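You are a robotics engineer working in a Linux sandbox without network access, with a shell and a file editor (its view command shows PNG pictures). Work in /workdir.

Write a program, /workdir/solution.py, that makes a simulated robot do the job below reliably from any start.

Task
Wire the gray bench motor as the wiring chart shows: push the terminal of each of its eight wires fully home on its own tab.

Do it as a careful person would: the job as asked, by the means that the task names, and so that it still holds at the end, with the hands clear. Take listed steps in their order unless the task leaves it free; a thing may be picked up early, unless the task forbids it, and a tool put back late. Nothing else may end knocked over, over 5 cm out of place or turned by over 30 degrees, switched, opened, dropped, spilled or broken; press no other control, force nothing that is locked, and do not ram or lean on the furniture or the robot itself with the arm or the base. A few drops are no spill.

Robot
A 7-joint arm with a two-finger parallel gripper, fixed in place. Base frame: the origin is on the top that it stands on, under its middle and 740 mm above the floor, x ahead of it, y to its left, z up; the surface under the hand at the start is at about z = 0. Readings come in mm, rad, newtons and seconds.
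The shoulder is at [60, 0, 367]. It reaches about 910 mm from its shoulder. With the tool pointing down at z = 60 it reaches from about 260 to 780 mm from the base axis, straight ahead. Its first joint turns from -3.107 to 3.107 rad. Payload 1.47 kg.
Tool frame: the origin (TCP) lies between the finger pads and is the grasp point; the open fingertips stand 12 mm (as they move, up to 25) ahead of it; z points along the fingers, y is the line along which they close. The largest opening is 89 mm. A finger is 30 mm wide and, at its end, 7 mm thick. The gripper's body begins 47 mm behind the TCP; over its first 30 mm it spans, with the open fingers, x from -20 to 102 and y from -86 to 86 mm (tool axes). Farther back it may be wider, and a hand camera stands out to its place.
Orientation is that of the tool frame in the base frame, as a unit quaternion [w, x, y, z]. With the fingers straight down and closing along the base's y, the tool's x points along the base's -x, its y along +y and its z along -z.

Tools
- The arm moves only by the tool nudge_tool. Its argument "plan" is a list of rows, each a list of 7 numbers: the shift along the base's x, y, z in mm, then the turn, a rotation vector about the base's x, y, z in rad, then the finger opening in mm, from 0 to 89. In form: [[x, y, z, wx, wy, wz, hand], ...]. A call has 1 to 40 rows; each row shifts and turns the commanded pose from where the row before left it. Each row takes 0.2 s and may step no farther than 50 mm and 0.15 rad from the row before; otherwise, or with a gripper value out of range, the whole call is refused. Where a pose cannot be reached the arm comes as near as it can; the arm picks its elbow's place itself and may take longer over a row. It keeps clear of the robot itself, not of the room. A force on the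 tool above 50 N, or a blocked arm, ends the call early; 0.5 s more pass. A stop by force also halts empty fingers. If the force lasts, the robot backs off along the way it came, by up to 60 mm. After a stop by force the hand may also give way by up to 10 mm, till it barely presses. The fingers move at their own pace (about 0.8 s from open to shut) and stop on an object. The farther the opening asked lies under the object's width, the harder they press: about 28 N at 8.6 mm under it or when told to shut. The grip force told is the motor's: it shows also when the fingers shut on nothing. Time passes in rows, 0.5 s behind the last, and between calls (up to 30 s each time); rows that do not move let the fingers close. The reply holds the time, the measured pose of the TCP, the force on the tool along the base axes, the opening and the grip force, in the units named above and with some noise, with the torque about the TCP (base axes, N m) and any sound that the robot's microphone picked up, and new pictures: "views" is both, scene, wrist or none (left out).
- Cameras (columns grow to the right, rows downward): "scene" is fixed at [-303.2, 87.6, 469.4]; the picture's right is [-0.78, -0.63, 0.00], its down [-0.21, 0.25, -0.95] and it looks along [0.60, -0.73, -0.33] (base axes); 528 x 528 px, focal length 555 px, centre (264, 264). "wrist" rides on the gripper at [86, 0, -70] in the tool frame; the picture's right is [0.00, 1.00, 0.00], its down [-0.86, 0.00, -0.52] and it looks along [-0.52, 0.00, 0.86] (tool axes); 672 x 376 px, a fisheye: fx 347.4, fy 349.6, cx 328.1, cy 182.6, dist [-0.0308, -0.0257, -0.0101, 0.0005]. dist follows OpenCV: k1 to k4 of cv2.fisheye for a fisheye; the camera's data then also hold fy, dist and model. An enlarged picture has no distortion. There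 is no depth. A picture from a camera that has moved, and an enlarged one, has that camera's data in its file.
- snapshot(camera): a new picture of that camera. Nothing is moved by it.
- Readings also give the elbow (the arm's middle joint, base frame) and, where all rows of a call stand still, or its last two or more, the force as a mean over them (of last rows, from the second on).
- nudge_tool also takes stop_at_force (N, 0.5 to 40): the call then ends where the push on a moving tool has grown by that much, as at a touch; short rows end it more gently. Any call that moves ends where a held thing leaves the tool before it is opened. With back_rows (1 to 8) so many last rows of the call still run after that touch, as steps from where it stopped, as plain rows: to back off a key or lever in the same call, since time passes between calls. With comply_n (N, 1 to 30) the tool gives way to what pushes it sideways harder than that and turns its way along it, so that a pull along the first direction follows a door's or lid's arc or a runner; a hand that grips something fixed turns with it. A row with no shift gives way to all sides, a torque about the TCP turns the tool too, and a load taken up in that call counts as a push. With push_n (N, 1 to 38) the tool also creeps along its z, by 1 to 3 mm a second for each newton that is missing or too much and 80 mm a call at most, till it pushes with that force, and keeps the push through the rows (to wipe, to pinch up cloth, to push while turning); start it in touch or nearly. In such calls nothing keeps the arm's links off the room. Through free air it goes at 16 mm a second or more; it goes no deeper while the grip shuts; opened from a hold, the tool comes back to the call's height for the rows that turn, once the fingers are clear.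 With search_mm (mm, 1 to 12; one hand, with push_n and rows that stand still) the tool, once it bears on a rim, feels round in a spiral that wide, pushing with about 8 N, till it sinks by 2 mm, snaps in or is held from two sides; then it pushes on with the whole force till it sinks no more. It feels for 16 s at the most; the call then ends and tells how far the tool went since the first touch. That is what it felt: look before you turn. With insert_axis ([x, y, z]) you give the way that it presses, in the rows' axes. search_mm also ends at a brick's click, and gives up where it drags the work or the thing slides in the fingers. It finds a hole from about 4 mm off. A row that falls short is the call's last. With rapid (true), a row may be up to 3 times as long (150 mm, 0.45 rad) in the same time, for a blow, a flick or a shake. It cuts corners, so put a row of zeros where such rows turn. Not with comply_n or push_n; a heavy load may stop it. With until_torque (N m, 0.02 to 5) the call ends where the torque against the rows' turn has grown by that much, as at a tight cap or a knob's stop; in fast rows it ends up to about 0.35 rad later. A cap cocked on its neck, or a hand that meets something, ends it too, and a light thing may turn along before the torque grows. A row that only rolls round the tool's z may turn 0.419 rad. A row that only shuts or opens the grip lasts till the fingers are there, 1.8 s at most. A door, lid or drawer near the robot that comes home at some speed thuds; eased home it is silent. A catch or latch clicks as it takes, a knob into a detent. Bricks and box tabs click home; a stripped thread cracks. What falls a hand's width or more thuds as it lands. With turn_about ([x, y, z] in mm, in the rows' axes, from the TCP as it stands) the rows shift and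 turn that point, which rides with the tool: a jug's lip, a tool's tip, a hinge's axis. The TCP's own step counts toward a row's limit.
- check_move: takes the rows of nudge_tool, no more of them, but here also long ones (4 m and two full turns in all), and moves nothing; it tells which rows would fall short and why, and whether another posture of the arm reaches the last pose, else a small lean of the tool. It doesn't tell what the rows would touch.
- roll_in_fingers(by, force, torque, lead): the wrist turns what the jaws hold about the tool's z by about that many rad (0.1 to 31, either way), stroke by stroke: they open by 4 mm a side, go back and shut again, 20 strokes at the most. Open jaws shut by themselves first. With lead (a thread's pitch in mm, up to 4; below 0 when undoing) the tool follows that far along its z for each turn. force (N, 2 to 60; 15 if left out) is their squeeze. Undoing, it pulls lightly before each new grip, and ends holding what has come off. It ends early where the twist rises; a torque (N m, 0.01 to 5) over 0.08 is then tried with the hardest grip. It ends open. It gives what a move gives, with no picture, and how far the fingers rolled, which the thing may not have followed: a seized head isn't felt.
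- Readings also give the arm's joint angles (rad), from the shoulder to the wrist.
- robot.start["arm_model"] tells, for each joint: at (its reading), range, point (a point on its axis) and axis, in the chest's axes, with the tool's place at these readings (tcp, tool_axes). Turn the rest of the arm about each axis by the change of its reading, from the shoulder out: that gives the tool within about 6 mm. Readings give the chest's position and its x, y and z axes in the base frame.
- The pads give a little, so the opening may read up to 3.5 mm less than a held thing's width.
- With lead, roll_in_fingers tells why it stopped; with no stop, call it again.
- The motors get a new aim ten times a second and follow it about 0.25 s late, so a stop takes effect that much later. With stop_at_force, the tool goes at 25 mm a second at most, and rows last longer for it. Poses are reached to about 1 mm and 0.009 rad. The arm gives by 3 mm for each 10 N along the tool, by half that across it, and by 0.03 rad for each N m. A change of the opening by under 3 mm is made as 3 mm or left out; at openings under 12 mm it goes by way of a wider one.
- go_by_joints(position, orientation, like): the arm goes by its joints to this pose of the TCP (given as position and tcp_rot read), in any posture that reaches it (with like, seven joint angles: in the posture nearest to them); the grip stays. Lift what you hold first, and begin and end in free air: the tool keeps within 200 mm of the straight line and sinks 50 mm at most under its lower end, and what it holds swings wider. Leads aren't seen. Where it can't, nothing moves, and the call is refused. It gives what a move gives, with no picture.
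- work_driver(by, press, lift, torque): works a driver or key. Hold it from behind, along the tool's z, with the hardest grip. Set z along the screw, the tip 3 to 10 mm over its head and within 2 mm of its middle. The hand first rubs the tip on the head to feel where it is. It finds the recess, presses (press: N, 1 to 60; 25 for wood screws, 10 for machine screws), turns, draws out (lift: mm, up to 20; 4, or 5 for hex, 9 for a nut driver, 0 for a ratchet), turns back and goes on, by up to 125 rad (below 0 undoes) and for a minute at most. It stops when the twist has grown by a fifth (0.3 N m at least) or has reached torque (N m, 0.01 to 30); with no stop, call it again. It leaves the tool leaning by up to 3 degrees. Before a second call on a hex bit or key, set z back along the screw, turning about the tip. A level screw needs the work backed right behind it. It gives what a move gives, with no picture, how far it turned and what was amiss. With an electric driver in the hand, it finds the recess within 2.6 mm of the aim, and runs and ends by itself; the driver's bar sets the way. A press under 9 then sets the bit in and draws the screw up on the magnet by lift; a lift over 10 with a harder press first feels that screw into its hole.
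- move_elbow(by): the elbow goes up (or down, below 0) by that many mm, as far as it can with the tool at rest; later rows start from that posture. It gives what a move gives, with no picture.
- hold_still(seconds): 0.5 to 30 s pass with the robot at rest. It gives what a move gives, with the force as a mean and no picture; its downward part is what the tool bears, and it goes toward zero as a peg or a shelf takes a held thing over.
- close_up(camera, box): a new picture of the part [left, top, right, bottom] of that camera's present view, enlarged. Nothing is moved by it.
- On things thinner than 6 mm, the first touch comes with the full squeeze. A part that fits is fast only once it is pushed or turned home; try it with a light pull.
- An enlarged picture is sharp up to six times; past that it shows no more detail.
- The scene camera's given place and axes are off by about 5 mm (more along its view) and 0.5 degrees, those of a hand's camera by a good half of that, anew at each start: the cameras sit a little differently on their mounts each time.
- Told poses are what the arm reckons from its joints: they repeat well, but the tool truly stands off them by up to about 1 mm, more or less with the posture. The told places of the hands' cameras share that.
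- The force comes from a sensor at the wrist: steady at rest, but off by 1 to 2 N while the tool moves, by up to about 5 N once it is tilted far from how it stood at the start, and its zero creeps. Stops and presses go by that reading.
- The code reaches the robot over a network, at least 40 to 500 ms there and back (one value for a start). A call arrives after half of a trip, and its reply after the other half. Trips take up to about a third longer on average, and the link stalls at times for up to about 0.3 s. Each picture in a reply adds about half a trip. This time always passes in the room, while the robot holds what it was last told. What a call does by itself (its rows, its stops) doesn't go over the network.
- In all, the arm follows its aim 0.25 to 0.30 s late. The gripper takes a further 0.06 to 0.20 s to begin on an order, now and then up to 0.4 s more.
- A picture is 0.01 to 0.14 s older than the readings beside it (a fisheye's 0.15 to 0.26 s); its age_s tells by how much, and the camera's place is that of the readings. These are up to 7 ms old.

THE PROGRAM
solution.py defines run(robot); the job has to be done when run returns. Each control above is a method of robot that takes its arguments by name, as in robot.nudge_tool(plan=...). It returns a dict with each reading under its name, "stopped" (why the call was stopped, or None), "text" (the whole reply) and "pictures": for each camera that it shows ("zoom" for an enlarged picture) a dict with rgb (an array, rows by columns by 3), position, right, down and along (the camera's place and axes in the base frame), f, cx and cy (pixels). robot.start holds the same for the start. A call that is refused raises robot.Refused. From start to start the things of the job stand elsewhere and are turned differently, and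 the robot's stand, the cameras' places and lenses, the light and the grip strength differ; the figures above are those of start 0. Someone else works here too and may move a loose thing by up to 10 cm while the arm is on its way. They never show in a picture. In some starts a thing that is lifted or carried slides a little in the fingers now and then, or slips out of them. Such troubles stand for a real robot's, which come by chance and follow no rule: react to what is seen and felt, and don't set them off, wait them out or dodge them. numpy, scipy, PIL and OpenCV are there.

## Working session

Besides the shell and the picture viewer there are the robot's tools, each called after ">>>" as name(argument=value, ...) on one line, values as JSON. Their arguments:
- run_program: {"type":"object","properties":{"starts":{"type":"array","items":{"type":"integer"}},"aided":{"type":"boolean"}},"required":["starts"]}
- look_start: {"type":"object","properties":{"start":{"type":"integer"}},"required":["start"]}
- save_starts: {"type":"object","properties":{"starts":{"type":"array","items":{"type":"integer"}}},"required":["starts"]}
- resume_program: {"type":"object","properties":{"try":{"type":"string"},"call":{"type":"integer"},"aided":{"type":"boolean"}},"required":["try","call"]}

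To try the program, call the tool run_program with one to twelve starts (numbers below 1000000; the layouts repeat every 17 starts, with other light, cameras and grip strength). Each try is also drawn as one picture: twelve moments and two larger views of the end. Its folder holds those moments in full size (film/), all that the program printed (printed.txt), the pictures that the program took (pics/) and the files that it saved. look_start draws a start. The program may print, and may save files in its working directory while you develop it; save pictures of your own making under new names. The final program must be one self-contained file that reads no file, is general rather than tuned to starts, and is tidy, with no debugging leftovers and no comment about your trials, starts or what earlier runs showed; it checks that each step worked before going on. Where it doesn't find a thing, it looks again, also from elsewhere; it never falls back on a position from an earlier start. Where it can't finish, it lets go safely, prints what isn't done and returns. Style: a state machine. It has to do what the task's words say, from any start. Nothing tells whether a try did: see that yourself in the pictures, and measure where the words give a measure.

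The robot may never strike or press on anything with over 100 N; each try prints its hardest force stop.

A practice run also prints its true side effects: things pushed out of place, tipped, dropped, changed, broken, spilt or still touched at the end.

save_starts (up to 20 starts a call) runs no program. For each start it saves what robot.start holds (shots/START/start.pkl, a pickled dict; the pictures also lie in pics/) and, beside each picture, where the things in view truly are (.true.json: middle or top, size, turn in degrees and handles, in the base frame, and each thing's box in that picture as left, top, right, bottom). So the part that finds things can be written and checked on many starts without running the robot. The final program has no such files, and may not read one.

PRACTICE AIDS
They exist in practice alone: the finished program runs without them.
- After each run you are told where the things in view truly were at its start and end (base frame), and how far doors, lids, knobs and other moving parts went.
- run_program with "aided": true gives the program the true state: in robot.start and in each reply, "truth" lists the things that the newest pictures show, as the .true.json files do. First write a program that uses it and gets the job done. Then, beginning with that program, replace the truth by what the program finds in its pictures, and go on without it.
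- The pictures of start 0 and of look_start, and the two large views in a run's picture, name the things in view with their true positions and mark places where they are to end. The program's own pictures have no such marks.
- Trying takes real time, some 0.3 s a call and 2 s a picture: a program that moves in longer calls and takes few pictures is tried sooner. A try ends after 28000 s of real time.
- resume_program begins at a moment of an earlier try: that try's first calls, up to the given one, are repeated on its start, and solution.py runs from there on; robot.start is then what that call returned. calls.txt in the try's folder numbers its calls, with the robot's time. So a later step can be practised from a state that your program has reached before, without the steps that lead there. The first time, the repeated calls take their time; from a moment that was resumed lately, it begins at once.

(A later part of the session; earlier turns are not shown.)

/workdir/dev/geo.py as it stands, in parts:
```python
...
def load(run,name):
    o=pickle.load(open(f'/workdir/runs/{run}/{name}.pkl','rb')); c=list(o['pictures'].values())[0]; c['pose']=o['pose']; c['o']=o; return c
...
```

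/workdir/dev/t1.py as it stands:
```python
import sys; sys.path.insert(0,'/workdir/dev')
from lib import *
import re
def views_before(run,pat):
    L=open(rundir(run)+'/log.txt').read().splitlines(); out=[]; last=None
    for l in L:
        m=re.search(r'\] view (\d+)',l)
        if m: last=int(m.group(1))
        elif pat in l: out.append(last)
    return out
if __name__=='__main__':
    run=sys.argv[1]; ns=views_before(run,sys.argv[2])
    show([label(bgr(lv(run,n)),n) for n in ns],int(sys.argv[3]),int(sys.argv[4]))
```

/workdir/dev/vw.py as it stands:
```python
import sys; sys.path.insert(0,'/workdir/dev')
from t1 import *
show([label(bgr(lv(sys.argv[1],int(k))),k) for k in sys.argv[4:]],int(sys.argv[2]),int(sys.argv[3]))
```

```bash
cd /workdir; cat src/40_terminals.py src/50_plan.py
```

```text
# ---------------------------------------------------------------- finding terminals and wires

class Contours:
    """The edges in one view, whatever their colours."""

    def __init__(self, view, near):
        self.view, self.scale = view, view.scale(near)
        self.figure = 1.6 * np.log(cv2.GaussianBlur(view.rgb.astype(np.float32), (0, 0), 1.2) + 25)

    def edges(self, pose, reach):
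        """The terminal's outline in its own frame, its normals, and where and how sharply the picture has it."""
        points, normals = outline(self.view, [pose(SLEEVE), pose(BARREL)], self.view.hand(), 0.6 * self.scale)
        pixels, slope = falling_edges(self.figure, self.view.project(points), normals, reach * self.scale)
        return pose.inverse()(points), normals / self.scale, pixels, slope > 0.035

    def agreement(self, pose):
        """The share of the terminal's outline that is in the picture."""
        points, _, pixels, sharp = self.edges(pose, 1.0)
        close = np.linalg.norm(self.view.project(pose(points)) - pixels, axis=1) < 1.0 + 0.3 * self.scale
        return (close & sharp).sum() / max(len(close), 40)


class Silhouette(Contours):
    """The pixels of one colour in one view."""

    def __init__(self, view, near, palette, tab):
        super().__init__(view, near)
        own, foreign = palette.masks(view, tab, self.scale)
        self.mask = cv2.GaussianBlur(own.astype(np.float32), (0, 0), 1.0)
        self.foreign = cv2.morphologyEx(foreign, cv2.MORPH_OPEN, disc(0.7 * self.scale))
        # The shaded sides of a dark thing show no colour, so its outline is taken from the brightness.
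        self.figure = view.rgb[..., 1].astype(np.float32) / -90 if tab in palette.dark else self.mask

    def edges(self, pose, reach):
        """The outline as far as no other wire hides it."""
        edges = super().edges(pose, reach)
        shown = sample(self.foreign, self.view.project(pose(edges[0]))) < 0.5
        return [part[shown] for part in edges]

    def agreement(self, pose):
        """The share of the terminal's outline that is in the picture, times the share that has its colour."""
        inside = pose([[x, y, 0] for x in (1, 4, 7, 10) for y in (-2, 2)] + [[x, 0, 0] for x in (-8, -5)])
        colour = sample(np.maximum(self.mask, 0.6 * self.foreign), self.view.project(inside))
        return super().agreement(pose) * colour.mean()


# How far a fit may go from its guess: shifts, then turns (rad), along the terminal's own axes.
ANY_POSE = np.array([20, 20, 20, 1.0, 1.0, 1.0])
LYING_POSE = np.array([20, 20, 0.02, 0.002, 0.002, 1.0])
RAISED_POSE = np.array([20, 20, 0.05, 0.02, 0.05, 1.0])
SEATED_POSE = np.array([3, 1, 1, 0.02, 0.2, 0.2])


def fit_terminal(silhouettes, guess, spread, reaches=(3.0, 2.0, 1.2, 0.8)):
    """The pose near the guess that fits the silhouettes best, and how well it agrees with them (0 to 1)."""
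    unknowns, spread = np.zeros(7), np.r_[spread, 0.7]
    for reach in reaches:
        edges = [silhouette.edges(guess.varied(unknowns), reach) for silhouette in silhouettes]

        def residuals(values):
            back = guess.varied(values).inverse()
            misses = [edge_misses(seen.view, back @ seen.view.camera, *edge)[sharp] + values[6] / seen.scale
                      for seen, (*edge, sharp) in zip(silhouettes, edges)]
            return np.r_[softened(np.concatenate(misses), reach / 4), 0.5 * values / spread]
        unknowns = least_squares(residuals, unknowns, x_scale=[1, 1, 1, 0.1, 0.1, 0.1, 1], max_nfev=12).x
    pose = guess.varied(unknowns)
    return pose, float(np.mean([silhouette.agreement(pose) for silhouette in silhouettes]))


def lying(place, heading):
    """The pose of a terminal flat on the table."""
    return Pose([place[0], place[1], HALF_HEIGHT], turn('z', heading))


def attitude(terminal):
    """A terminal's heading, the rise of its mouth, and its roll; upside down is as good as upright."""
    heading, dip, roll = Rotation.from_matrix(terminal.R).as_euler('ZYX', degrees=True)
    return heading, -dip, wrapped(2 * roll) / 2


def is_flat(terminal):
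    """Whether a fitted pose differs from lying flat by no more than the fit's noise."""
    _, rise, roll = attitude(terminal)
    return abs(rise) < 4.5 and abs(roll) < 12 and terminal.p[2] < HALF_HEIGHT + 2.6


class Survey:
    """What lies on a stretch of bench: the places that have one colour in all of several views."""

    STEP = 2.0
    # Points that a terminal with the start of its wire covers, and points beside it that stay free.
    COVERED = [[x, y, 0] for x in (0, 5, 11) for y in (-3.5, 3.5)] + [[x, 0, 0] for x in range(-21, -2, 3)]
    FREE = [[x, y, 0] for x in (-12, -8) for y in (-6.5, 6.5)] + [[x, y, 0] for x in (18, 21) for y in (-3, 0, 3)]

    def __init__(self, views, palette, region):
        self.views, self.palette = views, palette
        spans = [np.arange(low, high, self.STEP) for low, high in zip(region[0], [*region[-1][:2], 106])]
        self.grid = np.stack(np.meshgrid(*spans, indexing='ij'), -1) + self.STEP / 2
        colours, sightings = np.full(self.grid.shape[:3], 255, np.uint8), 0
        for view in views:
            masks = [palette.masks(view, tab, view.scale(region.mean(0)))[0] for tab in range(len(TABS))]
            bits = sum(cv2.dilate(mask, disc(1)) << tab for tab, mask in enumerate(masks))
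            bits[view.covered(view.hand() + [corners(box) for box in MOTOR_BOXES], 6)] = 255
            pixels = np.clip(view.project(self.grid) + 1, 0, [view.width + 1, view.height + 1]).astype(int)
            bits = np.pad(bits, 1, constant_values=255)[pixels[..., 1], pixels[..., 0]]
            colours, sightings = colours & bits, sightings + (bits != 255)
        self.filled = [((colours >> tab) & 1 == 1) & (sightings >= 2) for tab in range(len(TABS))]
        self.points = [self.grid[filled] for filled in self.filled]

    def narrow(self, view):
        """Drops the places that a further view shows to be empty."""
        shown = (self.palette.labels(view) != Palette.TABLE) | view.covered(view.hand(), 6)
        self.points = [points[sample(shown, view.project(points), 1.0) > 0] for points in self.points]

    def terminal(self, tab):
        """The pose of the loose terminal of this tab's colour, or None, and how well the pictures agree with it."""
        bulk = ndimage.uniform_filter(self.filled[tab].astype(np.float32), (5, 5, 3))
        best, best_agreement = None, 0.0
        for _ in range(4):
            if bulk.max() < 0.5:
                break
            thickest = self.grid[np.unravel_index(bulk.argmax(), bulk.shape)]
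            lump = np.linalg.norm(self.grid - thickest, axis=-1) < 12
            sleeve = self.grid[lump & (bulk > 0.85 * bulk.max())].mean(0)
            bulk[lump] = 0
            silhouettes = [Silhouette(view, sleeve, self.palette, tab) for view in self.views]
            for guess, spread, handicap in self._guesses(silhouettes, sleeve):
                pose, agreement = fit_terminal(silhouettes, guess, spread)
                if 0.35 < agreement < 0.6:
                    pose, agreement = max((fit_terminal(silhouettes, pose @ Pose([slide, 0, 0]), spread)
                                           for slide in (-3.5, 0, 3.5)), key=lambda fit: fit[1])
                handicap += 0.001 * abs(attitude(pose)[2])
                if agreement > max(0.4 + handicap / 3, best_agreement + handicap):
                    best, best_agreement = pose, agreement - handicap
                if best_agreement > 0.72:
                    return best, best_agreement
        return best, best_agreement

    def _guesses(self, silhouettes, sleeve):
        """Rough poses of a terminal whose sleeve is about here, each with the freedom and handicap of its fit."""
        def likeliest(places, pitches):
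            turns = [turn('z', heading) @ turn('y', pitch) for heading in range(0, 360, 10) for pitch in pitches]
            poses = [Pose(place, R) @ Pose([-5, 0, 0]) for place in places for R in turns]
            points = np.array([pose(self.COVERED + self.FREE) for pose in poses])
            shown = sum(sample(silhouette.mask, silhouette.view.project(points)) for silhouette in silhouettes)
            return poses[int(np.argmax(shown @ np.r_[np.ones(len(self.COVERED)), -np.ones(len(self.FREE))]))]

        if sleeve[2] < 10:
            yield likeliest(lattice((-6, 6, -6, 6, 0, 0), 3) + [*sleeve[:2], HALF_HEIGHT], [0]), LYING_POSE, 0.0
        raised = likeliest(lattice((-3, 3, -3, 3, 0, 0), 3) + sleeve, [0, -25, 25, 50, 75])
        for roll in (0, 60, -60):
            yield raised @ Pose(R=turn('x', roll)), ANY_POSE, 0.2

    def refine(self, tab, terminal, view):
        """A terminal's pose from a further, closer view, or None if it is no longer there."""
        silhouettes = [Silhouette(seen, terminal.p, self.palette, tab) for seen in (*self.views, view)]
        free, free_overall = fit_terminal(silhouettes, terminal, ANY_POSE)
        flat, flat_overall = fit_terminal(silhouettes, lying(free.p, attitude(free)[0]), LYING_POSE)
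        pose, agreement = fit_terminal(silhouettes[-1:], flat, LYING_POSE)
        raised, raised_agreement = fit_terminal(silhouettes[-1:], free, RAISED_POSE)
        note('close look', pose.p, np.round(attitude(pose)[0], 1), pose.p - terminal.p, np.round([agreement, flat_overall], 2), 'free', raised.p, np.round(attitude(raised)), np.round([raised_agreement, free_overall], 2))  #DEV
        if not is_flat(free) and raised_agreement + free_overall / 2 > agreement + flat_overall / 2 + 0.03:
            pose, agreement = raised, raised_agreement
        return pose if agreement > 0.4 else None


def cross_edges(from_behind):
    """Four points on each of the edges that run across a terminal, as far as they are seen from this end."""
    def line(x, z, places=(-4, -1.5, 1.5, 4)):
        return [[x, y, z] for y in places]

    def rim(*angles):
        return [turn('x', angle) @ [-HALF_LENGTH, 0, 3.2] for angle in angles]
    edges = [line(HALF_LENGTH, HALF_HEIGHT), line(2.5, HALF_HEIGHT), rim(-45, -30, 30, 45)]
    if from_behind:
        return edges + [line(-2.5, -3.1, (-4.2, -3.7, 3.7, 4.2)), rim(130, 145, 215, 230)]
    return edges + [line(HALF_LENGTH, -HALF_HEIGHT), line(-2.1, HALF_HEIGHT)]


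def measure_hold(view, hold):
    """How a terminal that should be at this pose in the tool frame really sits there, or None if it is not seen.

    Between the flat pads it can only slide and swivel about the place where they pinch it.
    """
    guess = view.tool @ hold
    scale = view.scale(guess.p)
    slopes = ndimage.gaussian_filter(np.log(view.rgb + 20.0), (0.15 * scale, 0.15 * scale, 0), order=(1, 0, 0))
    sharpness = np.linalg.norm(slopes, axis=2) * scale
    sharpness = sharpness ** 2 / (sharpness ** 2 + 0.3 ** 2)
    marks = np.reshape(cross_edges(guess.inverse()(view.camera.p)[0] < 0), (-1, 3))
    plain = lattice((4.5, 12, -3, 3, HALF_HEIGHT, HALF_HEIGHT), 1.5)
    slides, fits = lattice((-8, 8, 0, 0, -2, 2), 0.25) * [1, 1, 2], []
    squared = -round(attitude(hold)[2])
    for pitch, roll in itertools.product(range(-40, 41, 2), {0, -5, 5, -10, 10, squared, squared // 2}):
        swivel = Pose([-1, 0, 0], turn('x', roll) @ turn('y', pitch)) @ Pose([1, 0, 0])
        shown, stray = (sample(sharpness, view.project(guess(swivel(points) + slides[:, None]))).mean(1)
                        for points in (marks, plain))
        scores = shown - 0.5 * stray - abs(slides) @ [0.01, 0, 0.05] - 0.004 * (abs(pitch) + abs(roll))
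        fits.append((scores.max(), shown[scores.argmax()], swivel.shifted(slides[scores.argmax()])))
    _, agreement, change = max(fits, key=lambda fit: fit[0])
    note('agreement', round(agreement, 2), change.p, np.round(attitude(change)[1:]))  #DEV
    return hold @ change if agreement > 0.52 else None


def measure_seat(views, home):
    """The pose of a terminal that should sit at home on its tab, or None if it is not there."""
    contours = [Contours(view, home.p) for view in views]
    mouth, best, best_agreement = Pose([HALF_LENGTH, 0, 0]), None, 0.42
    for out, yaw, pitch in itertools.product((0, 2.5, 5), (0, -9, 9), (0, -9, 9)):
        guess = home @ mouth @ Pose([-out, 0, 0], turn('z', yaw) @ turn('y', pitch)) @ mouth.inverse()
        pose, agreement = fit_terminal(contours, guess, SEATED_POSE, (1.5, 1.0, 0.6))
        if agreement > best_agreement + 0.03:
            best, best_agreement = pose, agreement
        if best_agreement > 0.7:
            break
    note('seat', home.p, best and (best.p - home.p, np.round(attitude(best), 1)), round(best_agreement, 2))  #DEV
    return best


# ---------------------------------------------------------------- planning grasps

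HOLD_DEPTH = 22.3       # from the TCP down to the axis of a held terminal
FLOOR_GAP = 0.4         # under the fingertips while they shut
CLEARANCE = 2.0
HANGING = 7.5           # a wire above this height passes over a terminal that lies flat
SHUT = 1.5
APPROACH = 130.0        # the hand comes and goes this far along its fingers
CLEAR_HEIGHT = 185.0    # of the TCP, for moving about over wires and motor

TERMINAL_POINTS = np.vstack([lattice((-2.5, HALF_LENGTH, -HALF_WIDTH, HALF_WIDTH, -HALF_HEIGHT, HALF_HEIGHT), 7),
                             lattice((-HALF_LENGTH, -6, -2.7, 2.7, -2.7, 2.7), 6)])
MOTOR_POINTS = np.vstack([*(TAB_BLADE + foot for foot in TABS),
                          lattice((0, 0, -62, 72, 43, 125), 7), lattice((5, 5, -105, 105, 25, 132), 7),
                          lattice((25, 25, -130, 130, 0, 140), 10), lattice((50, 140, -130, 130, 163, 163), 20)])
# The part of the bench over which the wires of the lower row hang once they are plugged in.
UNDER_LOOPS = np.array([(0, 45), (-42, 43), (-70, 35), (-95, 19), (-118, -2), (-129, -33), (-129, -65), (-117, -97),
                        (-86, -128), (-45, -135), (0, -90)], np.float32)


@dataclass
class Grasp:
    """Where the hand shuts on a terminal."""
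    kind: str               # 'sides' or 'ends'
    tool: Pose
    opening: float
    hold: Pose              # the terminal in the tool frame once the fingers are shut
    cost: float

    @property
    def width(self):
        return float(np.ptp(self.hold(TERMINAL_POINTS)[:, 1]))


def is_upper(tab):
    return bool(TABS[tab, 2] > TABS[0, 2])


def seat(tab):
    """The pose of a terminal that is fully home on this tab."""
    return Pose(TABS[tab] - [HALF_LENGTH, 0, 0])


def obstacles(terminals):
    return np.vstack([MOTOR_POINTS, *(terminal(TERMINAL_POINTS) for terminal in terminals)])


def clearance(tool, opening, points, approach=APPROACH):
    """The least distance from these points to the hand, which comes in that far along its fingers."""
    boxes = hand_boxes(opening)
    local = tool.inverse()(points)[:, None]
    gaps = np.maximum(boxes[:, 0::2] - [0, 0, approach] - local, local - boxes[:, 1::2])
    return float(np.sqrt((np.maximum(gaps, 0) ** 2).sum(2).min()))


def plugging_tool(tab, hold, points):
    """The tool's pose with a terminal that it holds like this fully home, or None if the hand has no room there.

    To gain room the hand may lean a little, since the terminal then swivels between the pads.
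    """
    pivot, options = Pose([HALF_LENGTH - 5, 0, 0]), []
    for pitch in (0, -2, -4, -6, -9, -12, 3, 6, 9, 12):
        tool = seat(tab) @ pivot @ Pose(R=turn('y', pitch)) @ pivot.inverse() @ hold.inverse()
        room = clearance(tool, 14, points, 0)
        if room > 1 and tool.R[2, 2] < -0.75:
            options.append((abs(pitch) + 2.5 * max(3.5 - room, 0), tool))
    return min(options, key=lambda option: option[0])[1] if options else None


def reseating_tool(tab, points):
    """The tool's pose for taking a terminal that is on its tab, or None if the hand has no room there."""
    tool = Pose(seat(tab).p + [-12, 0, HOLD_DEPTH], facing(0))
    return tool if clearance(tool, 19, points) > 0.5 else None


def way_out(tool):
    """The two poses by which the hand leaves from among the wires, and in reverse comes there."""
    above = tool @ Pose([0, 0, -APPROACH])
    return tool @ Pose([0, 0, -62]), Pose(above.p, facing(bearing(-tool.R[:, 0]))).at_height(CLEAR_HEIGHT)


def finger_height(tool, opening):
    """The height of the fingers' lowest corner."""
    return min(tool(corners(box))[:, 2].min() for box in hand_boxes(opening)[:4])


def upright(terminal):
    """The same terminal with the upper one of its two flat sides as its top."""
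    return terminal if terminal.R[2, 2] >= 0 else terminal @ Pose(R=turn('x', 180))


def side_tool(terminal, pitch, lean, reverse, stick_out, opening=17.0, aside=0.0):
    """The tool's pose for holding a terminal by its sides, with the camera behind it or, reversed, ahead of it."""
    R = turn('z', attitude(terminal)[0]) @ turn('y', -pitch) @ turn('x', lean) @ facing(180 * reverse)
    tool = Pose(terminal([HALF_LENGTH - stick_out, 0, 0]), R) @ Pose([0, aside, -HOLD_DEPTH])
    return tool @ Pose([0, 0, max(FLOOR_GAP - finger_height(tool, opening), 0) / R[2, 2]])


def side_grasps(terminal, stick_outs):
    """Holds by the sides in which the mouth is that far ahead of the TCP; leaning, they reach closer to the motor."""
    _, rise, roll = attitude(terminal)
    pitches = {round(float(np.clip(rise * share, -30, 30))) for share in (0, 0.5, 1)}
    leans = {0, -4, 4, -7, 7} | {round(float(np.clip(roll, -limit, limit))) for limit in (15, 25)}
    for pitch, lean, reverse, stick_out in itertools.product(pitches, leans, (False, True), stick_outs):
        for opening, aside in ((17, 0), (14, 0), (19, 2), (19, -2)):
            opening += 2 * (15 < abs(roll - lean) < 55)
            tool = side_tool(terminal, pitch, lean, reverse, stick_out, opening, aside)
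            hold = (tool.inverse() @ upright(terminal)).shifted([0, aside, 0])
            pinched = hold([[1, y, z] for y in (-HALF_WIDTH, HALF_WIDTH) for z in (-HALF_HEIGHT, HALF_HEIGHT)])
            bite = fingertip(2 * HALF_WIDTH) - np.sort(pinched[:, 2])[1]
            if bite > 2.6:
                skew = abs(roll - lean) + abs(rise - pitch)
                cost = 8 * max(6 - bite, 0) + skew + 3 * abs(opening - 17) + 8 * stick_outs.index(stick_out)
                yield Grasp('sides', tool, opening, hold, cost)


def end_grasps(terminal):
    """Holds from mouth to barrel, just above the wire; tilted back, they reach right up to the motor."""
    heading, rise, _ = attitude(terminal)
    pinch = terminal.p - [0, 0, 1.1 + HALF_LENGTH * abs(terminal.R[2, 0])]
    for yaw in (heading + 90, heading - 90) if abs(rise) < 20 else ():
        for tilt, along in ((3, 0), (-4, -7), (12, 10), (18, 10.5), (24, 11), (30, 11), (-12, -10)):
            R = facing(yaw, tilt)
            tool = Pose(pinch - R @ [along, 0, fingertip(2 * HALF_LENGTH)], R)
            tool = tool.shifted([0, 0, max(0.2 - finger_height(tool, 2 * HALF_LENGTH), 0)])
            yield Grasp('ends', tool, 35.0, tool.inverse() @ upright(terminal), 50 + 0.6 * abs(tilt))


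def covered_area(local, x_range, y_range):
    """How many square mm of a strip on both sides of the x axis have a point above or below them."""
    x, y = local[:, 0], abs(local[:, 1])
    cells = local[(x > x_range[0]) & (x < x_range[1]) & (y >= y_range[0]) & (y < y_range[1]), :2] // 2
    return 4.0 * len(np.unique(cells @ [1, 1000]))


def crowding(grasp, own, foreign):
    """The cost of the wire that would get under the fingers or between them, or has to be swept aside."""
    half, back = grasp.opening / 2, grasp.tool.inverse()
    hanging, low = back(foreign[foreign[:, 2] > HANGING]), back(foreign[foreign[:, 2] <= HANGING])
    cost = 0.1 * covered_area(hanging, (-15, 15), (0, 16))
    if grasp.kind == 'sides':
        cost += 0.4 * covered_area(np.vstack([back(own), low]), (-15, 15), (half, half + 7))
        cost += 1.5 * covered_area(low, (-15, 15), (0, half - 1))
    return cost


def sweep(grasp, terminal, loops, points):
    """Where the shut fingers start and end to push hanging wires off a terminal, or None if none hang over it.

    They only ever push toward the motor, which puts no pull on the terminals that are plugged in.
    """
    hanging = grasp.tool.inverse()(loops[loops[:, 2] > HANGING])
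    if covered_area(hanging, (-17, 17), (0, grasp.opening / 2 + 8)) < 20:
        return None
    rise = terminal(SLEEVE)[:, 2].max() + 1.2 - finger_height(grasp.tool, 2 * HALF_WIDTH)
    end, options = grasp.tool @ Pose([0, 0, rise / grasp.tool.R[2, 2]]), []
    for shift in lattice((-36, 0, -36, 36, 0, 0), 6):
        start = end.shifted(shift)
        if clearance(start, SHUT, points[points[:, 2] > 2 * HALF_HEIGHT + 1]) > CLEARANCE:
            under = covered_area(hanging - shift @ end.R, (-18, 18), (0, 11))
            options.append((under + np.hypot(0.5 * shift[0], shift[1]), start))
    return (min(options, key=lambda option: option[0])[1], end) if options else None


def near(points, place, radius):
    return points[np.linalg.norm(points[:, :2] - place[:2], axis=1) < radius]


def under_loops(terminal):
    """How deep a terminal and the room to take it reach in under the wires of the lower row."""
    spots = terminal([[HALF_LENGTH, 0, 0], [3, 13, 0], [3, -13, 0], [-22, 13, 0], [-22, -13, 0]])
    return max(cv2.pointPolygonTest(UNDER_LOOPS, (x, y), True) for x, y, _ in spots.tolist())


def lies_free(terminal, tab, points, leans=(0,)):
    """Whether the hand has room to take a terminal for plugging it in."""
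    ways = [(True, 21.0), (False, 21.0)] if is_upper(tab) else [(False, 25.5)]
    return any(clearance(side_tool(terminal, 0, lean, *way), 17, points) > CLEARANCE for lean in leans for way in ways)


def laying_tool(terminal, hold, opening):
    """The tool's pose for laying a held terminal down like this, as nearly as the hand can lean."""
    tool = terminal @ hold.inverse()
    excess = max(np.arccos(np.clip(-tool.R[2, 2], -1, 1)) - np.radians(42), 0)
    R = Rotation.from_rotvec(unit(np.cross(tool.R[:, 2], [0, 0, -1])) * excess).as_matrix() @ tool.R
    tool = Pose(terminal.p - R @ hold.p, R)
    lowest = min(finger_height(tool, opening) - FLOOR_GAP, (tool @ hold)(TERMINAL_POINTS)[:, 2].min())
    return tool.shifted([0, 0, -lowest])


def resting_places(terminal, own, foreign, others, extra_cost):
    """Poses in which a terminal may lie free of wires and other terminals, the best first."""
    own = np.vstack([own, terminal.p])
    root = own[np.argmax(own[:, 0] - abs(own[:, 2] - 40))]
    detours = np.linalg.norm(own - root, axis=1) + np.linalg.norm(own - terminal.p, axis=1)
    reach = max(0.85 * np.percentile(detours, 95), np.linalg.norm(terminal.p - root), 112)
    heading, spots = attitude(terminal)[0], []
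    for place in lattice((-220, -40, -150, 150, 0, 0), 6):
        way = np.linalg.norm(place[:2] - terminal.p[:2])
        if np.linalg.norm(place - root) < reach and (way < 100 or np.linalg.norm(place - root) < 130):
            # A wire swings about its root and takes the terminal part of the way round with it.
            natural = heading + 0.55 * wrapped(bearing(place - root) - bearing(terminal.p - root))
            wires, terminals = near(foreign, place, 40), near(others, place, 62)
            for swing in (0, 25, -25):
                pose = lying(place, natural + swing)
                local, back = pose.inverse()(wires), pose.inverse()(terminals)
                cost = (way + 0.8 * abs(swing) + extra_cost(pose) + covered_area(local, (-28, 16), (0, 9))
                        + 0.2 * covered_area(local, (-30, 20), (9, 19)) + covered_area(back, (-60, -14), (0, 8)))
                spots.append((cost, pose))
    return [pose for _, pose in sorted(spots, key=lambda spot: spot[0])]
```

```bash
cd /workdir; cut -c1-330 runs/024_start28/log.txt | head -60; cat dev/ed.py; cat dev/build.sh; ls dev
```

```text
[0s c1] == find_motor None
   c4 n20 w89 [442.9  60.8 449.9] yaw71.9 tilt-16.3 F [-0.1  0.   0.1] 88.8 0.1 j-0.7,-1.3,2.7,-3.1  
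[8s c5] short [442.8  60.6 450.1] [445.47  60.75 450.  ]
   c6 n3 w89 [442.8  60.6 450.1] yaw71.8 tilt-16.3 F [0.  0.2 0.1] 88.8 0.0 j-0.7,-1.3,2.7,-3.1  
[10s c7] short [442.8  60.6 450.1] [445.47  60.75 450.  ]
   c8 n3 w89 [442.8  60.6 450.1] yaw71.8 tilt-16.3 F [-0.1  0.1  0.1] 88.8 0.1 j-0.7,-1.3,2.7,-3.1  
[12s c9] short [442.8  60.6 450.1] [445.47  60.75 450.  ]
   c10 n39 w89 [367.2 251.4 449. ] yaw98.3 tilt-16.2 F [0.3 0.1 0.1] 88.8 0.0 j-0.7,-1.2,2.6,-3.1  
[17s c11] short [367.2 251.4 448.9] [371.61 253.67 450.  ]
   c12 n31 w89 [367.1 251.3 449.9] yaw98.2 tilt-16.2 F [0.1 0.2 0.2] 88.8 0.1 j-0.7,-1.2,2.6,-3.1  
[19s c13] short [367.1 251.3 449.9] [371.61 253.67 450.  ]
   c14 n31 w89 [368.2 251.5 449.9] yaw98.2 tilt-16.2 F [0.3 0.  0.1] 88.8 0.1 j-0.8,-1.2,2.6,-3.1  
[22s c15] short [368.2 251.5 449.8] [371.61 253.67 450.  ]
   c16 n7 w89 [314.2 176.5 449.8] yaw85.9 tilt-19.8 F [0.2 0.3 0.5] 88.8 0.0 j-0.7,-0.9,2.6,-2.7  
[26s c18] view 1
[26s c18] find_board 5.0 28
   c19 n12 w89 [394.8 -22.2 450. ] yaw69.7 tilt-20.3 F [ 0.  -0.2  0.4] 88.8 0.0 j-0.7,-1.1,2.7,-3.1  
[31s c20] short [394.7 -22.1 450. ] [399.39 -22.05 450.  ]
   c21 n1 w89 [394.7 -22.1 450. ] yaw70.1 tilt-20.3 F [-0.1 -0.1  0.4] 88.8 0.1 j-0.7,-1.1,2.7,-3.1  
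[34s c22] short [394.7 -22.1 450. ] [399.39 -22.05 450.  ]
   c23 n1 w89 [394.7 -22.1 450. ] yaw70.1 tilt-20.3 F [0.  0.  0.4] 88.8 0.0 j-0.7,-1.1,2.7,-3.1  
[36s c24] short [394.7 -22.  449.9] [399.39 -22.05 450.  ]
[36s c24] BLOCKED the arm fell short of its aim
[36s c24] == give_up None
   c25 n1 w89 [394.7 -22.1 450. ] yaw70.1 tilt-20.3 F [-0.1 -0.   0.3] 88.8 0.2 j-0.7,-1.1,2.7,-3.1  
[37s c25] == report None
[37s c25] END cpu 0.953697671
def sub(p,a,b):
    import glob
    p=glob.glob('/workdir/src/'+p+'*')[0]; s=open(p).read(); assert s.count(a)==1,(p,a,s.count(a)); open(p,'w').write(s.replace(a,b))
#!/bin/bash
# build.sh dev [extra.py] | final
cd /workdir
if [ "$1" = final ]; then cat src/*.py | grep -v '#DEV' > solution.py; else cat src/*.py dev/devtail.py $2 > solution.py; fi
python -m py_compile solution.py && wc -l solution.py
70_job_v2.txt
base.py
build.sh
cal0.npy
cal0.py
cal1.py
cal2.py
cal3.py
col.py
colstat.py
crop.py
cu.py
dbg.py
devtail.py
e1.py
e_common.py
ed.py
exp.py
eye.py
fit0.py
geo.py
hd.py
hd2.py
hf.py
lb.py
len.py
lg.sh
lib.py
mont.py
pl.py
ps.py
show.py
sm.py
sv.py
sv2.py
t1.py
tr.py
vw.py
wr.py
```

```bash
cd /workdir; cat src/20_motor.py src/30_colours.py; cat dev/devhead.py dev/devtail.py 2>/dev/null | head -120
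```

```text
# ---------------------------------------------------------------- finding the motor

def wire_fans(views):
    """Places on the table where thin lines of several wire colours lie together, the likeliest first."""
    cell, cells = 15.0, 120
    seen = np.zeros((3, cells, cells), np.float32)
    for view in views:
        rgb = cv2.GaussianBlur(view.rgb.astype(np.float32), (0, 0), 0.6) + 8
        for channel, lead in enumerate((1.9, 1.12, 1.35)):
            mask = (rgb[..., channel] > lead * np.delete(rgb, channel, 2).max(2)).astype(np.uint8)
            wide = cv2.dilate(cv2.erode(mask, disc(3)), disc(12))
            places = view.on_level(np.argwhere(mask > wide)[:, ::-1] + 0.5, 2.0)
            index = np.floor(places[:, :2] / cell + cells / 2).astype(int)
            index = index[((index >= 0) & (index < cells)).all(1)]
            seen[channel, index[:, 1], index[:, 0]] = 1
    nearby = [cv2.filter2D(layer, -1, disc(150 / cell).astype(np.float32)) for layer in seen]
    score = cv2.GaussianBlur(np.prod(np.clip(nearby, 0.5, np.reshape([8, 40, 30], (3, 1, 1))), axis=0), (0, 0), 3)
    places = (peaks(score, 12, 20, 3) - cells / 2) * cell
    return [place for place in places if 250 < np.linalg.norm(place) < 760]


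def brassiness(view):
    rgb = view.rgb.astype(np.float32)
    return (rgb[..., 0] + rgb[..., 1]) / 2 - rgb[..., 2]


def brass_spots(view, scale):
    """How much each pixel looks like the middle of a brass piece of a tab's size."""
    smooth = cv2.GaussianBlur(brassiness(view), (0, 0), 2.2 * scale)
    size = 2 * int(7.5 * scale) + 1
    spots = cv2.morphologyEx(smooth, cv2.MORPH_TOPHAT, np.ones((size, size), np.uint8))
    return np.where(view.covered(view.hand()), 0, spots).astype(np.float32)


def find_board(view):
    """The motor frame from the pattern of the tabs in a picture taken from above, or None."""
    scale = view.picture['f'] / (view.camera.p[2] - TABS[:, 2].mean())
    spots = peaks(brass_spots(view, scale), 8 * scale, 14, 90)
    best, best_score = None, 5.0
    for left, right in ((0, 3), (0, 2), (1, 3), (4, 6), (5, 7)):
        places = view.on_level(spots, TABS[left, 2])
        spans = np.linalg.norm(places[:, None] - places[None], axis=2)
        for i, j in np.argwhere(abs(spans / (TABS[left, 1] - TABS[right, 1]) - 1) < 0.07):
            R = turn('z', bearing(places[i] - places[j]) - 90)
            frame = Pose((places[i] + places[j] - R @ (TAB_MIDDLES[left] + TAB_MIDDLES[right])) / 2, R)
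            if frame.inverse()(view.camera.p)[0] > -20:
                continue
            misses = np.linalg.norm(view.project(frame(TAB_MIDDLES))[:, None] - spots, axis=2).min(1) / scale
            score = np.exp(-(misses / 3.5) ** 2).sum()
            if score > best_score:
                best, best_score = frame, score
    note('find_board', round(best_score, 2), len(spots))  #DEV
    return best


class Calibration:
    """Fits the motor frame and the error of the wrist camera's mount to the outlines of tabs and fingers."""

    SOLIDS = [shape + foot for foot in TABS for shape in (TAB_PLATE, TAB_BLADE)]
    # Expected sizes of the unknowns: frame shift and turn, mount shift and turn, swelling of outlines.
    SPREAD = np.array([30, 30, 0.3, 0.001, 0.001, 0.2, 4, 4, 6, 0.015, 0.015, 0.015, 0.3])

    def __init__(self, frame):
        self.first_guess = frame
        self.unknowns = np.zeros(13)
        self.told, self.edges, self.fingers = [], [], []

    @property
    def frame(self):
        return self.first_guess.varied(self.unknowns[:6])

    @property
    def mount(self):
        return self.unknowns[6:12]

    def _corrected(self, told):
        back = self.frame.inverse()
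        return View(told.picture, back @ told.camera.varied(self.mount), back @ told.tool, told.opening)

    def _measure(self, told, reach, shift=0.0):
        view = self._corrected(told)
        points, normals = outline(view, self.SOLIDS, [TAB_STRAP, *view.hand()], gap=2.0)
        scale = view.scale(TABS.mean(0))
        pixels, slope = falling_edges(brassiness(view), view.project(points) + shift, normals, reach * scale)
        sharp = slope > 6
        return points[sharp], normals[sharp] / scale, pixels[sharp]

    def _misses(self, unknowns):
        back = self.first_guess.varied(unknowns[:6]).inverse()
        return [edge_misses(told, back @ told.camera.varied(unknowns[6:12]), *edges) + unknowns[12]
                for told, edges in zip(self.told, self.edges)]

    def _solve(self):
        def residuals(unknowns):
            fingers = [4 * softened(edge_misses(told, told.camera.varied(unknowns[6:12]), *edges), 0.3)
                       for told, edges in self.fingers]
            return np.concatenate([*(softened(misses, 0.15) for misses in self._misses(unknowns)),
                                   *fingers, unknowns / self.SPREAD])
        self.unknowns = least_squares(residuals, self.unknowns, x_scale=self.SPREAD, max_nfev=25).x

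    def add_board(self, told):
        """Takes in a view, posed as the robot told it; returns whether the tabs were found in it."""
        view = self._corrected(told)
        scale = view.scale(TABS.mean(0))
        steps = np.arange(-16, 16.1, 0.5) * scale
        shifts = np.stack(np.meshgrid(steps, steps), -1).reshape(-1, 1, 2)
        match = np.sqrt(sample(brass_spots(view, scale), view.project(TAB_MIDDLES) + shifts)).sum(1)
        before = self.unknowns
        self.told.append(told)
        self.edges.append(self._measure(told, 2.0, shifts[match.argmax()]))
        for reach in (1.2, 0.6):
            self._solve()
            self.edges[-1] = self._measure(told, reach)
        self._solve()
        misses = abs(self._misses(self.unknowns)[-1])
        note('calib', len(misses), np.round([np.median(abs(m)) for m in self._misses(self.unknowns)], 3), np.round(self.unknowns * np.r_[1, 1, 1, 57.3, 57.3, 57.3, 1, 1, 1, 57.3, 57.3, 57.3, 1], 2))  #DEV
        if (misses < 0.25).sum() > max(60, 0.6 * len(misses)):
            return True
        del self.told[-1], self.edges[-1]
        self.unknowns = before
        return False

    def add_fingers(self, views):
        """Takes in views of the nearly shut fingers before several backgrounds; returns whether they were found."""
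        told = View(views[-1].picture, views[-1].tool.inverse() @ views[-1].camera,
                    opening=np.mean([view.opening for view in views]))
        brightest = np.max([view.rgb.mean(2) for view in views], axis=0)
        half = told.opening / 2
        flanks = [([15, side * (half + 7.2), z], [side, 0]) for side in (1, -1) for z in np.linspace(14, 20, 12)]
        tips = [([15, side * (half + y), 23.7], [0, -1]) for side in (1, -1) for y in np.linspace(3.8, 5.8, 12)]
        points, normals = (np.array(part, float) for part in zip(*flanks, *tips))
        scale = told.scale(points[0])
        pixels, slope = falling_edges(-brightest, told.project(points, told.camera.varied(self.mount)),
                                      normals, 2.0 * scale)
        sharp = slope > 5
        self.fingers.append((told, (points[sharp], normals[sharp] / scale, pixels[sharp])))
        self._solve()
        note('fingers', sharp.sum(), edge_misses(told, told.camera.varied(self.mount), *self.fingers[-1][1])[::6], np.round([np.median(abs(m)) for m in self._misses(self.unknowns)], 3), np.round(self.unknowns * np.r_[1, 1, 1, 57.3, 57.3, 57.3, 1, 1, 1, 57.3, 57.3, 57.3, 1], 2))  #DEV
        return sharp.mean() > 0.5


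# ---------------------------------------------------------------- the chart and its colours

def read_swatches(view):
    """The paper's colour and those of the chart's eight patches in the order of TABS, or None."""
    smooth = cv2.GaussianBlur(view.rgb.astype(np.float32), (0, 0), 1.0)
    contrast = cv2.morphologyEx(smooth, cv2.MORPH_GRADIENT, disc(1)).max(2)
    count, labels, stats, middles = cv2.connectedComponentsWithStats((contrast < 12).astype(np.uint8), connectivity=4)
    patches = []
    for label in np.nonzero((stats[:, 4] > 600) & (stats[:, 4] < 12000))[0]:
        sides = cv2.minAreaRect(np.argwhere(labels == label).astype(np.float32))[1]
        if stats[label, 4] > 0.85 * sides[0] * sides[1] and max(sides) < 1.7 * min(sides):
            patches.append(label)
    patches = [label for label in patches if 0.6 < stats[label, 4] / np.median(stats[patches, 4]) < 1.6]
    if len(patches) != len(TABS):
        return None
    rays = view.rays(middles[patches])
    leftward, upward = (rays[:, 1:] / rays[:, :1]).T
    order = [k for row in np.argsort(upward).reshape(2, 4) for k in sorted(row, key=lambda k: -leftward[k])]
    inside = np.isin(labels, patches).astype(np.uint8)
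    paper = np.median(smooth[cv2.dilate(inside, disc(12)) > cv2.dilate(inside, disc(5))], axis=0)
    return paper, np.array([np.median(smooth[labels == patches[k]], axis=0) for k in order])


class Palette:
    """Tells for each pixel whose tab's colour it has."""

    TABLE = len(TABS)

    def __init__(self, paper, swatches, table):
        self.white = paper / paper.mean()
        paints, table = swatches / paper * 190, table / self.white
        shades = [(self.TABLE, table * light * [warmth, 1, 1 / warmth])
                  for light in (0.2, 0.3, 0.45, 0.6, 0.8, 1.0, 1.1, 1.2, 1.3, 1.4) for warmth in (0.97, 1.01, 1.05)]
        shades += [(self.TABLE, np.hypot(table, glare)) for glare in (70, 110)]
        shades = [(owner, shade) for owner, shade in shades if self._exposed(shade).min() < 215]
        for tab, paint in enumerate(paints):
            looks = [np.hypot(paint, gloss) for gloss in (0, 25, 45, 65)]
            looks += [paint * light * [warmth, 1, 1 / warmth] for light in (0.5, 0.7, 1.0) for warmth in (1.0, 1.1)]
            matt = np.sqrt(np.maximum(paint ** 2 - 45 ** 2, 0.3 * paint ** 2))
            looks += [matt * light for light in (0.75, 1.0, 1.25)]
            looks += [paint * light for light in (1.25, 1.4, 1.55) if np.median(paint) > 180]
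            shades += [(tab, look * share + 0.8 * table * (1 - share)) for look in looks for share in (1.0, 0.8, 0.6)]
        self.owners = np.array([owner for owner, _ in shades], np.uint8)
        self.tree = cKDTree(self._tones(np.array([self._exposed(shade) for _, shade in shades])))
        self.vivid = np.nonzero(np.linalg.norm(self._tones(paints)[:, :2], axis=1) > 0.65)[0]
        self.dark = np.nonzero(paints.max(1) < 135)[0]

    def _exposed(self, rgb):
        """A colour as the camera gives it: what is too bright burns out toward white."""
        return np.minimum(rgb + max(np.sort(rgb)[1:].mean() - 255, 0), 255 / self.white)

    @staticmethod
    def _tones(rgb):
        level = np.log(rgb + 12)
        return np.stack([level[..., 0] - level[..., 1], level[..., 2] - level[..., 1], 0.3 * level.max(-1)], -1)

    @lru_cache(maxsize=8)
    def labels(self, view):
        smooth = cv2.GaussianBlur(view.rgb.astype(np.float32), (0, 0), 0.8)
        labels = self.owners[self.tree.query(self._tones(smooth / self.white))[1]]
        # The blurred rim of a vivid thing looks like one of the dull colours.
        vivid = np.isin(labels, self.vivid).astype(np.uint8)
        labels[cv2.dilate(vivid, disc(2)) > vivid] = self.TABLE
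        return labels

    def masks(self, view, tab, scale):
        """The pixels of a tab's colour, made whole where another wire runs across, and those of the other colours."""
        labels = self.labels(view)
        own, foreign = (labels == tab).astype(np.uint8), ((labels != tab) & (labels != self.TABLE)).astype(np.uint8)
        own |= foreign & cv2.morphologyEx(own, cv2.MORPH_CLOSE, disc(2.5 * scale))
        own = cv2.morphologyEx(own, cv2.MORPH_CLOSE, disc(0.9 * scale))
        return own, foreign & ~own




# ---- development wrapper
import pickle as _pk, traceback as _tb, time as _tm
_LOG = open('log.txt', 'w', buffering=1)
_ST = dict(n=0, job=None, calls=0)
np.set_printoptions(suppress=True, precision=2, linewidth=200)
def note(*a):
    j = _ST['job']
    print(f"[{j.arm.reading['time_s'] if j else 0:.0f}s c{_ST['calls']}]", *a, file=_LOG)
class _Rec:
    def __init__(s, r): s._r = r; s.start = r.start; s.Refused = r.Refused; s.truth = r.start.get('truth')
    def __getattr__(s, k):
        f = getattr(s._r, k)
        def g(**kw):
            o = f(**kw); _ST['calls'] += 1
            if o.get('truth') and o.get('pictures'): s.truth = o['truth']
            if k == 'nudge_tool' and _ST['job']:
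                a = _ST['job'].arm; a.reading = o; P = a.pose
                print(f"   c{_ST['calls']} n{len(kw['plan'])} w{kw['plan'][-1][6]:.0f}", P.p.round(1), f"yaw{bearing(-P.R[:,0]):.1f} tilt{np.degrees(np.arcsin(-P.R[2,0])):.1f}", 'F', a.force.round(1), o['width'], o['grip_force'], "j%.1f,%.1f,%.1f,%.1f"%tuple(o['joint angles'][k] for k in (2,4,5,6)), o.get('heard') or '', (o['stopped'] or '')[:70], file=_LOG)
            return o
        return g
_view = Arm.zoom
def _rview(self, points):
    v = _view(self, points); _ST['n'] += 1; picture = v.picture
    _pk.dump(dict(picture=picture, camera=(v.camera.p, v.camera.R), tool=(v.tool.p, v.tool.R), opening=v.opening, frame=(self.frame.p, self.frame.R), mount=self.mount, truth=self.robot.truth), open(f"v{_ST['n']:03d}.pkl", 'wb'))
    note('view', _ST['n'])
    return v
Arm.zoom = _rview
def run(robot):
    j = Job(_Rec(robot)); _ST['job'] = j
    try:
        (DEVMAIN if 'DEVMAIN' in globals() else Job.run)(j)
    except Exception:
        note(_tb.format_exc()); print(_tb.format_exc()[-600:])
    note('END cpu', _tm.process_time())
_NAMES='yellow brown red orange black white blue green'.split()
def dev_truth(j, view):
    t=[t for t in (j.robot.truth or []) if t['name']==_NAMES[j.tab]+' spade terminal']
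    if not t: return None
    return 'TRUE', (j.arm.frame @ view.tool).inverse()(t[0]['centre']), t[0]['tilt']
def dev_look(j):
    v=j.arm.look(j.arm.pose(corners((-32, 25, -40, 40, 15, 28)))); note('devlook', dev_truth(j, v))
def dev_grasp(g):
    return g and (g.kind, round(g.cost), float(g.opening), g.hold.p.round(1).tolist(), g.tool.R[:2, 2].round(2).tolist())
```

```bash
cd /workdir; head -c 1500 runs/024_start28/calls.txt; ls shots | head -30; python -c "
import pickle,glob
for s in sorted(glob.glob('shots/*/start.pkl'), key=lambda p:int(p.split('/')[1])):
    d=pickle.load(open(s,'rb')); print(s.split('/')[1], d['position'], d['tcp_rot'], d['joint angles'])
print(d['arm_model'])
"; python dev/vw.py 024_start28 1 600 1
```

```text
1 0.2 s snapshot
2 0.7 s snapshot
3 1.2 s snapshot
4 6.2 s nudge_tool
5 7.6 s hold_still
6 8.7 s nudge_tool
7 10.0 s hold_still
8 11.2 s nudge_tool
9 12.5 s hold_still
10 15.4 s nudge_tool
11 16.7 s hold_still
12 18.1 s nudge_tool
13 19.4 s hold_still
14 20.7 s nudge_tool
15 22.0 s hold_still
16 24.4 s nudge_tool
17 25.7 s hold_still
18 26.0 s close_up
19 29.9 s nudge_tool
20 31.3 s hold_still
21 32.4 s nudge_tool
22 33.7 s hold_still
23 34.9 s nudge_tool
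24 36.2 s hold_still
25 37.3 s nudge_tool
0
1
10
11
12
13
14
15
16
2
3
4
5
6
7
8
9
0 [175.2, -424.8, 445.2] [-0.002, -0.001, 1.0, 0.001] [-1.346, -0.127, 0.038, 1.84, 0.002, 1.431, 1.831]
1 [465.5, -201.3, 374.1] [0.0, -0.001, 1.0, 0.0] [-0.6, -0.086, 0.134, 1.998, 0.012, 1.227, 2.67]
2 [238.9, 311.2, 405.7] [0.001, 0.001, 1.0, 0.001] [0.873, -0.415, 0.145, 2.215, 0.059, 1.337, -2.147]
3 [-14.3, -521.9, 428.4] [0.0, -0.001, 1.0, 0.001] [-1.67, 0.169, -0.047, 1.543, 0.007, 1.429, 1.422]
4 [138.4, -384.5, 430.2] [0.0, 0.0, 1.0, 0.0] [-1.468, -0.295, 0.084, 2.046, 0.024, 1.389, 1.749]
5 [270.3, -333.8, 430.3] [0.001, -0.001, 1.0, 0.0] [-1.056, -0.288, 0.038, 2.04, 0.014, 1.388, 2.119]
6 [180.7, -438.8, 366.8] [0.0, 0.0, 1.0, 0.0] [-1.318, -0.072, 0.016, 2.005, 0.0, 1.208, 1.838]
7 [-8.6, -415.7, 368.6] [0.0, 0.0, 1.0, 0.0] [-1.81, -0.187, 0.07, 2.121, 0.014, 1.206, 1.395]
8 [132.9, -510.3, 388.4] [0.001, -0.002, 1.0, -0.002] [-1.4, 0.122, -0.031, 1.717, 0.005, 1.299, 1.707]
9 [411.4, -196.9, 437.8] [0.0, 0.0, 1.0, 0.0] [-0.829, -0.269, 0.272, 1.99, 0.072, 1.41, 2.564]
10 [184.1, 304.4, 430.8] [0.0, -0.001, 1.0, 0.0] [1.021, -0.515, 0.124, 2.218, 0.061, 1.435, -2.025]
11 [469.9, 253.8, 439.6] [0.0, 0.001, 1.0, -0.001] [0.449, 0.012, 0.106, 1.703, -0.002, 1.426, -2.583]
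12 [100.8, -343.2, 423.7] [-0.001, 0.0, 1.0, 0.002] [-1.574, -0.454, 0.096, 2.194, 0.042, 1.401, 1.646]
13 [197.8, -355.9, 428.4] [0.0, -0.001, 1.0, 0.0] [-1.309, -0.332, 0.089, 2.084, 0.03, 1.388, 1.911]
14 [335.3, -298.9, 434.7] [0.0, 0.0, 1.0, -0.001] [-0.773, -0.246, -0.045, 1.99, -0.012, 1.398, 2.325]
15 [-93.6, -416.9, 432.2] [0.0, -0.001, 1.0, 0.001] [-1.972, -0.117, 0.045, 1.868, 0.003, 1.393, 1.211]
16 [-90.7, -382.0, 356.8] [0.0, -0.001, 1.0, 0.0] [-2.042, -0.216, 0.087, 2.182, 0.019, 1.175, 1.176]
{'at': [-2.04116, -0.21607, 0.08727, 2.18253, 0.0199, 1.17478, 1.17722], 'range': [[-3.05433, 3.05433], [-2.02458, 2.05949], [-3.05433, 3.05433], [-0.05236, 3.15905], [-3.05433, 3.05433], [-1.65806, 3.10669], [-3.05433, 3.05433]], 'point': [[60.0, 0.0, 0.0], [60.0, 0.0, 0.0], [88.5, 56.0, 286.2], [69.4, 8.4, 297.4], [-61.6, -311.7, 236.7], [-61.6, -311.7, 236.7], [-90.7, -381.9, 139.6]], 'axis': [[0.0, 0.0, 1.0], [0.8914, -0.4533, 0.0], [0.0971, 0.191, 0.9768], [0.9266, -0.3756, -0.0187], [-0.3532, -0.8521, -0.3862], [0.9239, -0.3827, -0.0004], [-0.0002, 0.0005, -1.0]], 'slides': [False, False, False, False, False, False, False], 'tcp': [-90.7, -381.8, -10.2], 'tool_axes': [[-1.0, -0.0009, 0.0002], [-0.0009, 1.0, 0.0005], [-0.0002, 0.0005, -1.0]]}
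```

View /workdir/v/a.png

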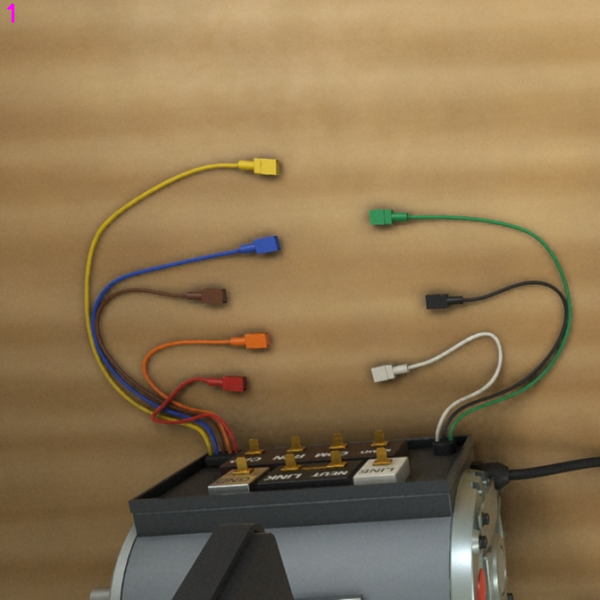

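```bash
cd /workdir; ls runs/024_start28 runs/024_start28/pics; cat runs/024_start28/pics/*wrist.json | head -c 900
```

```text
runs/024_start28:
calls.txt
film
film.png
log.txt
pics
printed.txt
solution.py
v001.pkl

runs/024_start28/pics:
000_scene.json
000_scene.png
000_wrist.json
000_wrist.png
001_wrist.json
001_wrist.png
002_scene.json
002_scene.png
003_wrist.json
003_wrist.png
022_zoom.json
022_zoom.png
{"position": [344.4, -24.0, 422.9], "right": [0.0016, 1.0, -0.0], "down": [0.8556, -0.0013, 0.5177], "along": [0.5177, -0.0008, -0.8556], "f": 347.4, "cx": 328.1, "cy": 182.6, "fy": 349.6, "dist": [-0.0308, -0.0257, -0.0101, 0.0005], "model": "fisheye", "age_s": 0.187}{"position": [344.3, -23.8, 422.8], "right": [0.0008, 1.0, 0.0001], "down": [0.8559, -0.0007, 0.5172], "along": [0.5172, -0.0003, -0.8559], "f": 347.4, "cx": 328.1, "cy": 182.6, "fy": 349.6, "dist": [-0.0308, -0.0257, -0.0101, 0.0005], "model": "fisheye", "age_s": 0.183}{"position": [344.4, -23.9, 422.9], "right": [0.0011, 1.0, -0.0], "down": [0.8557, -0.0009, 0.5176], "along": [0.5176, -0.0006, -0.8557], "f": 347.4, "cx": 328.1, "cy": 182.6, "fy": 349.6, "dist": [-0.0308, -0.0257, -0.0101, 0.0005], "model": "fisheye", "age_s": 0.18}
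```

>>> save_starts(starts=[28,25,33,18,19])

```text
shots/28: start.pkl, pics/000_scene.true.json, pics/000_wrist.true.json
shots/25: start.pkl, pics/000_scene.true.json, pics/000_wrist.true.json
shots/33: start.pkl, pics/000_scene.true.json, pics/000_wrist.true.json
shots/18: start.pkl, pics/000_scene.true.json, pics/000_wrist.true.json
shots/19: start.pkl, pics/000_scene.true.json, pics/000_wrist.true.json
```

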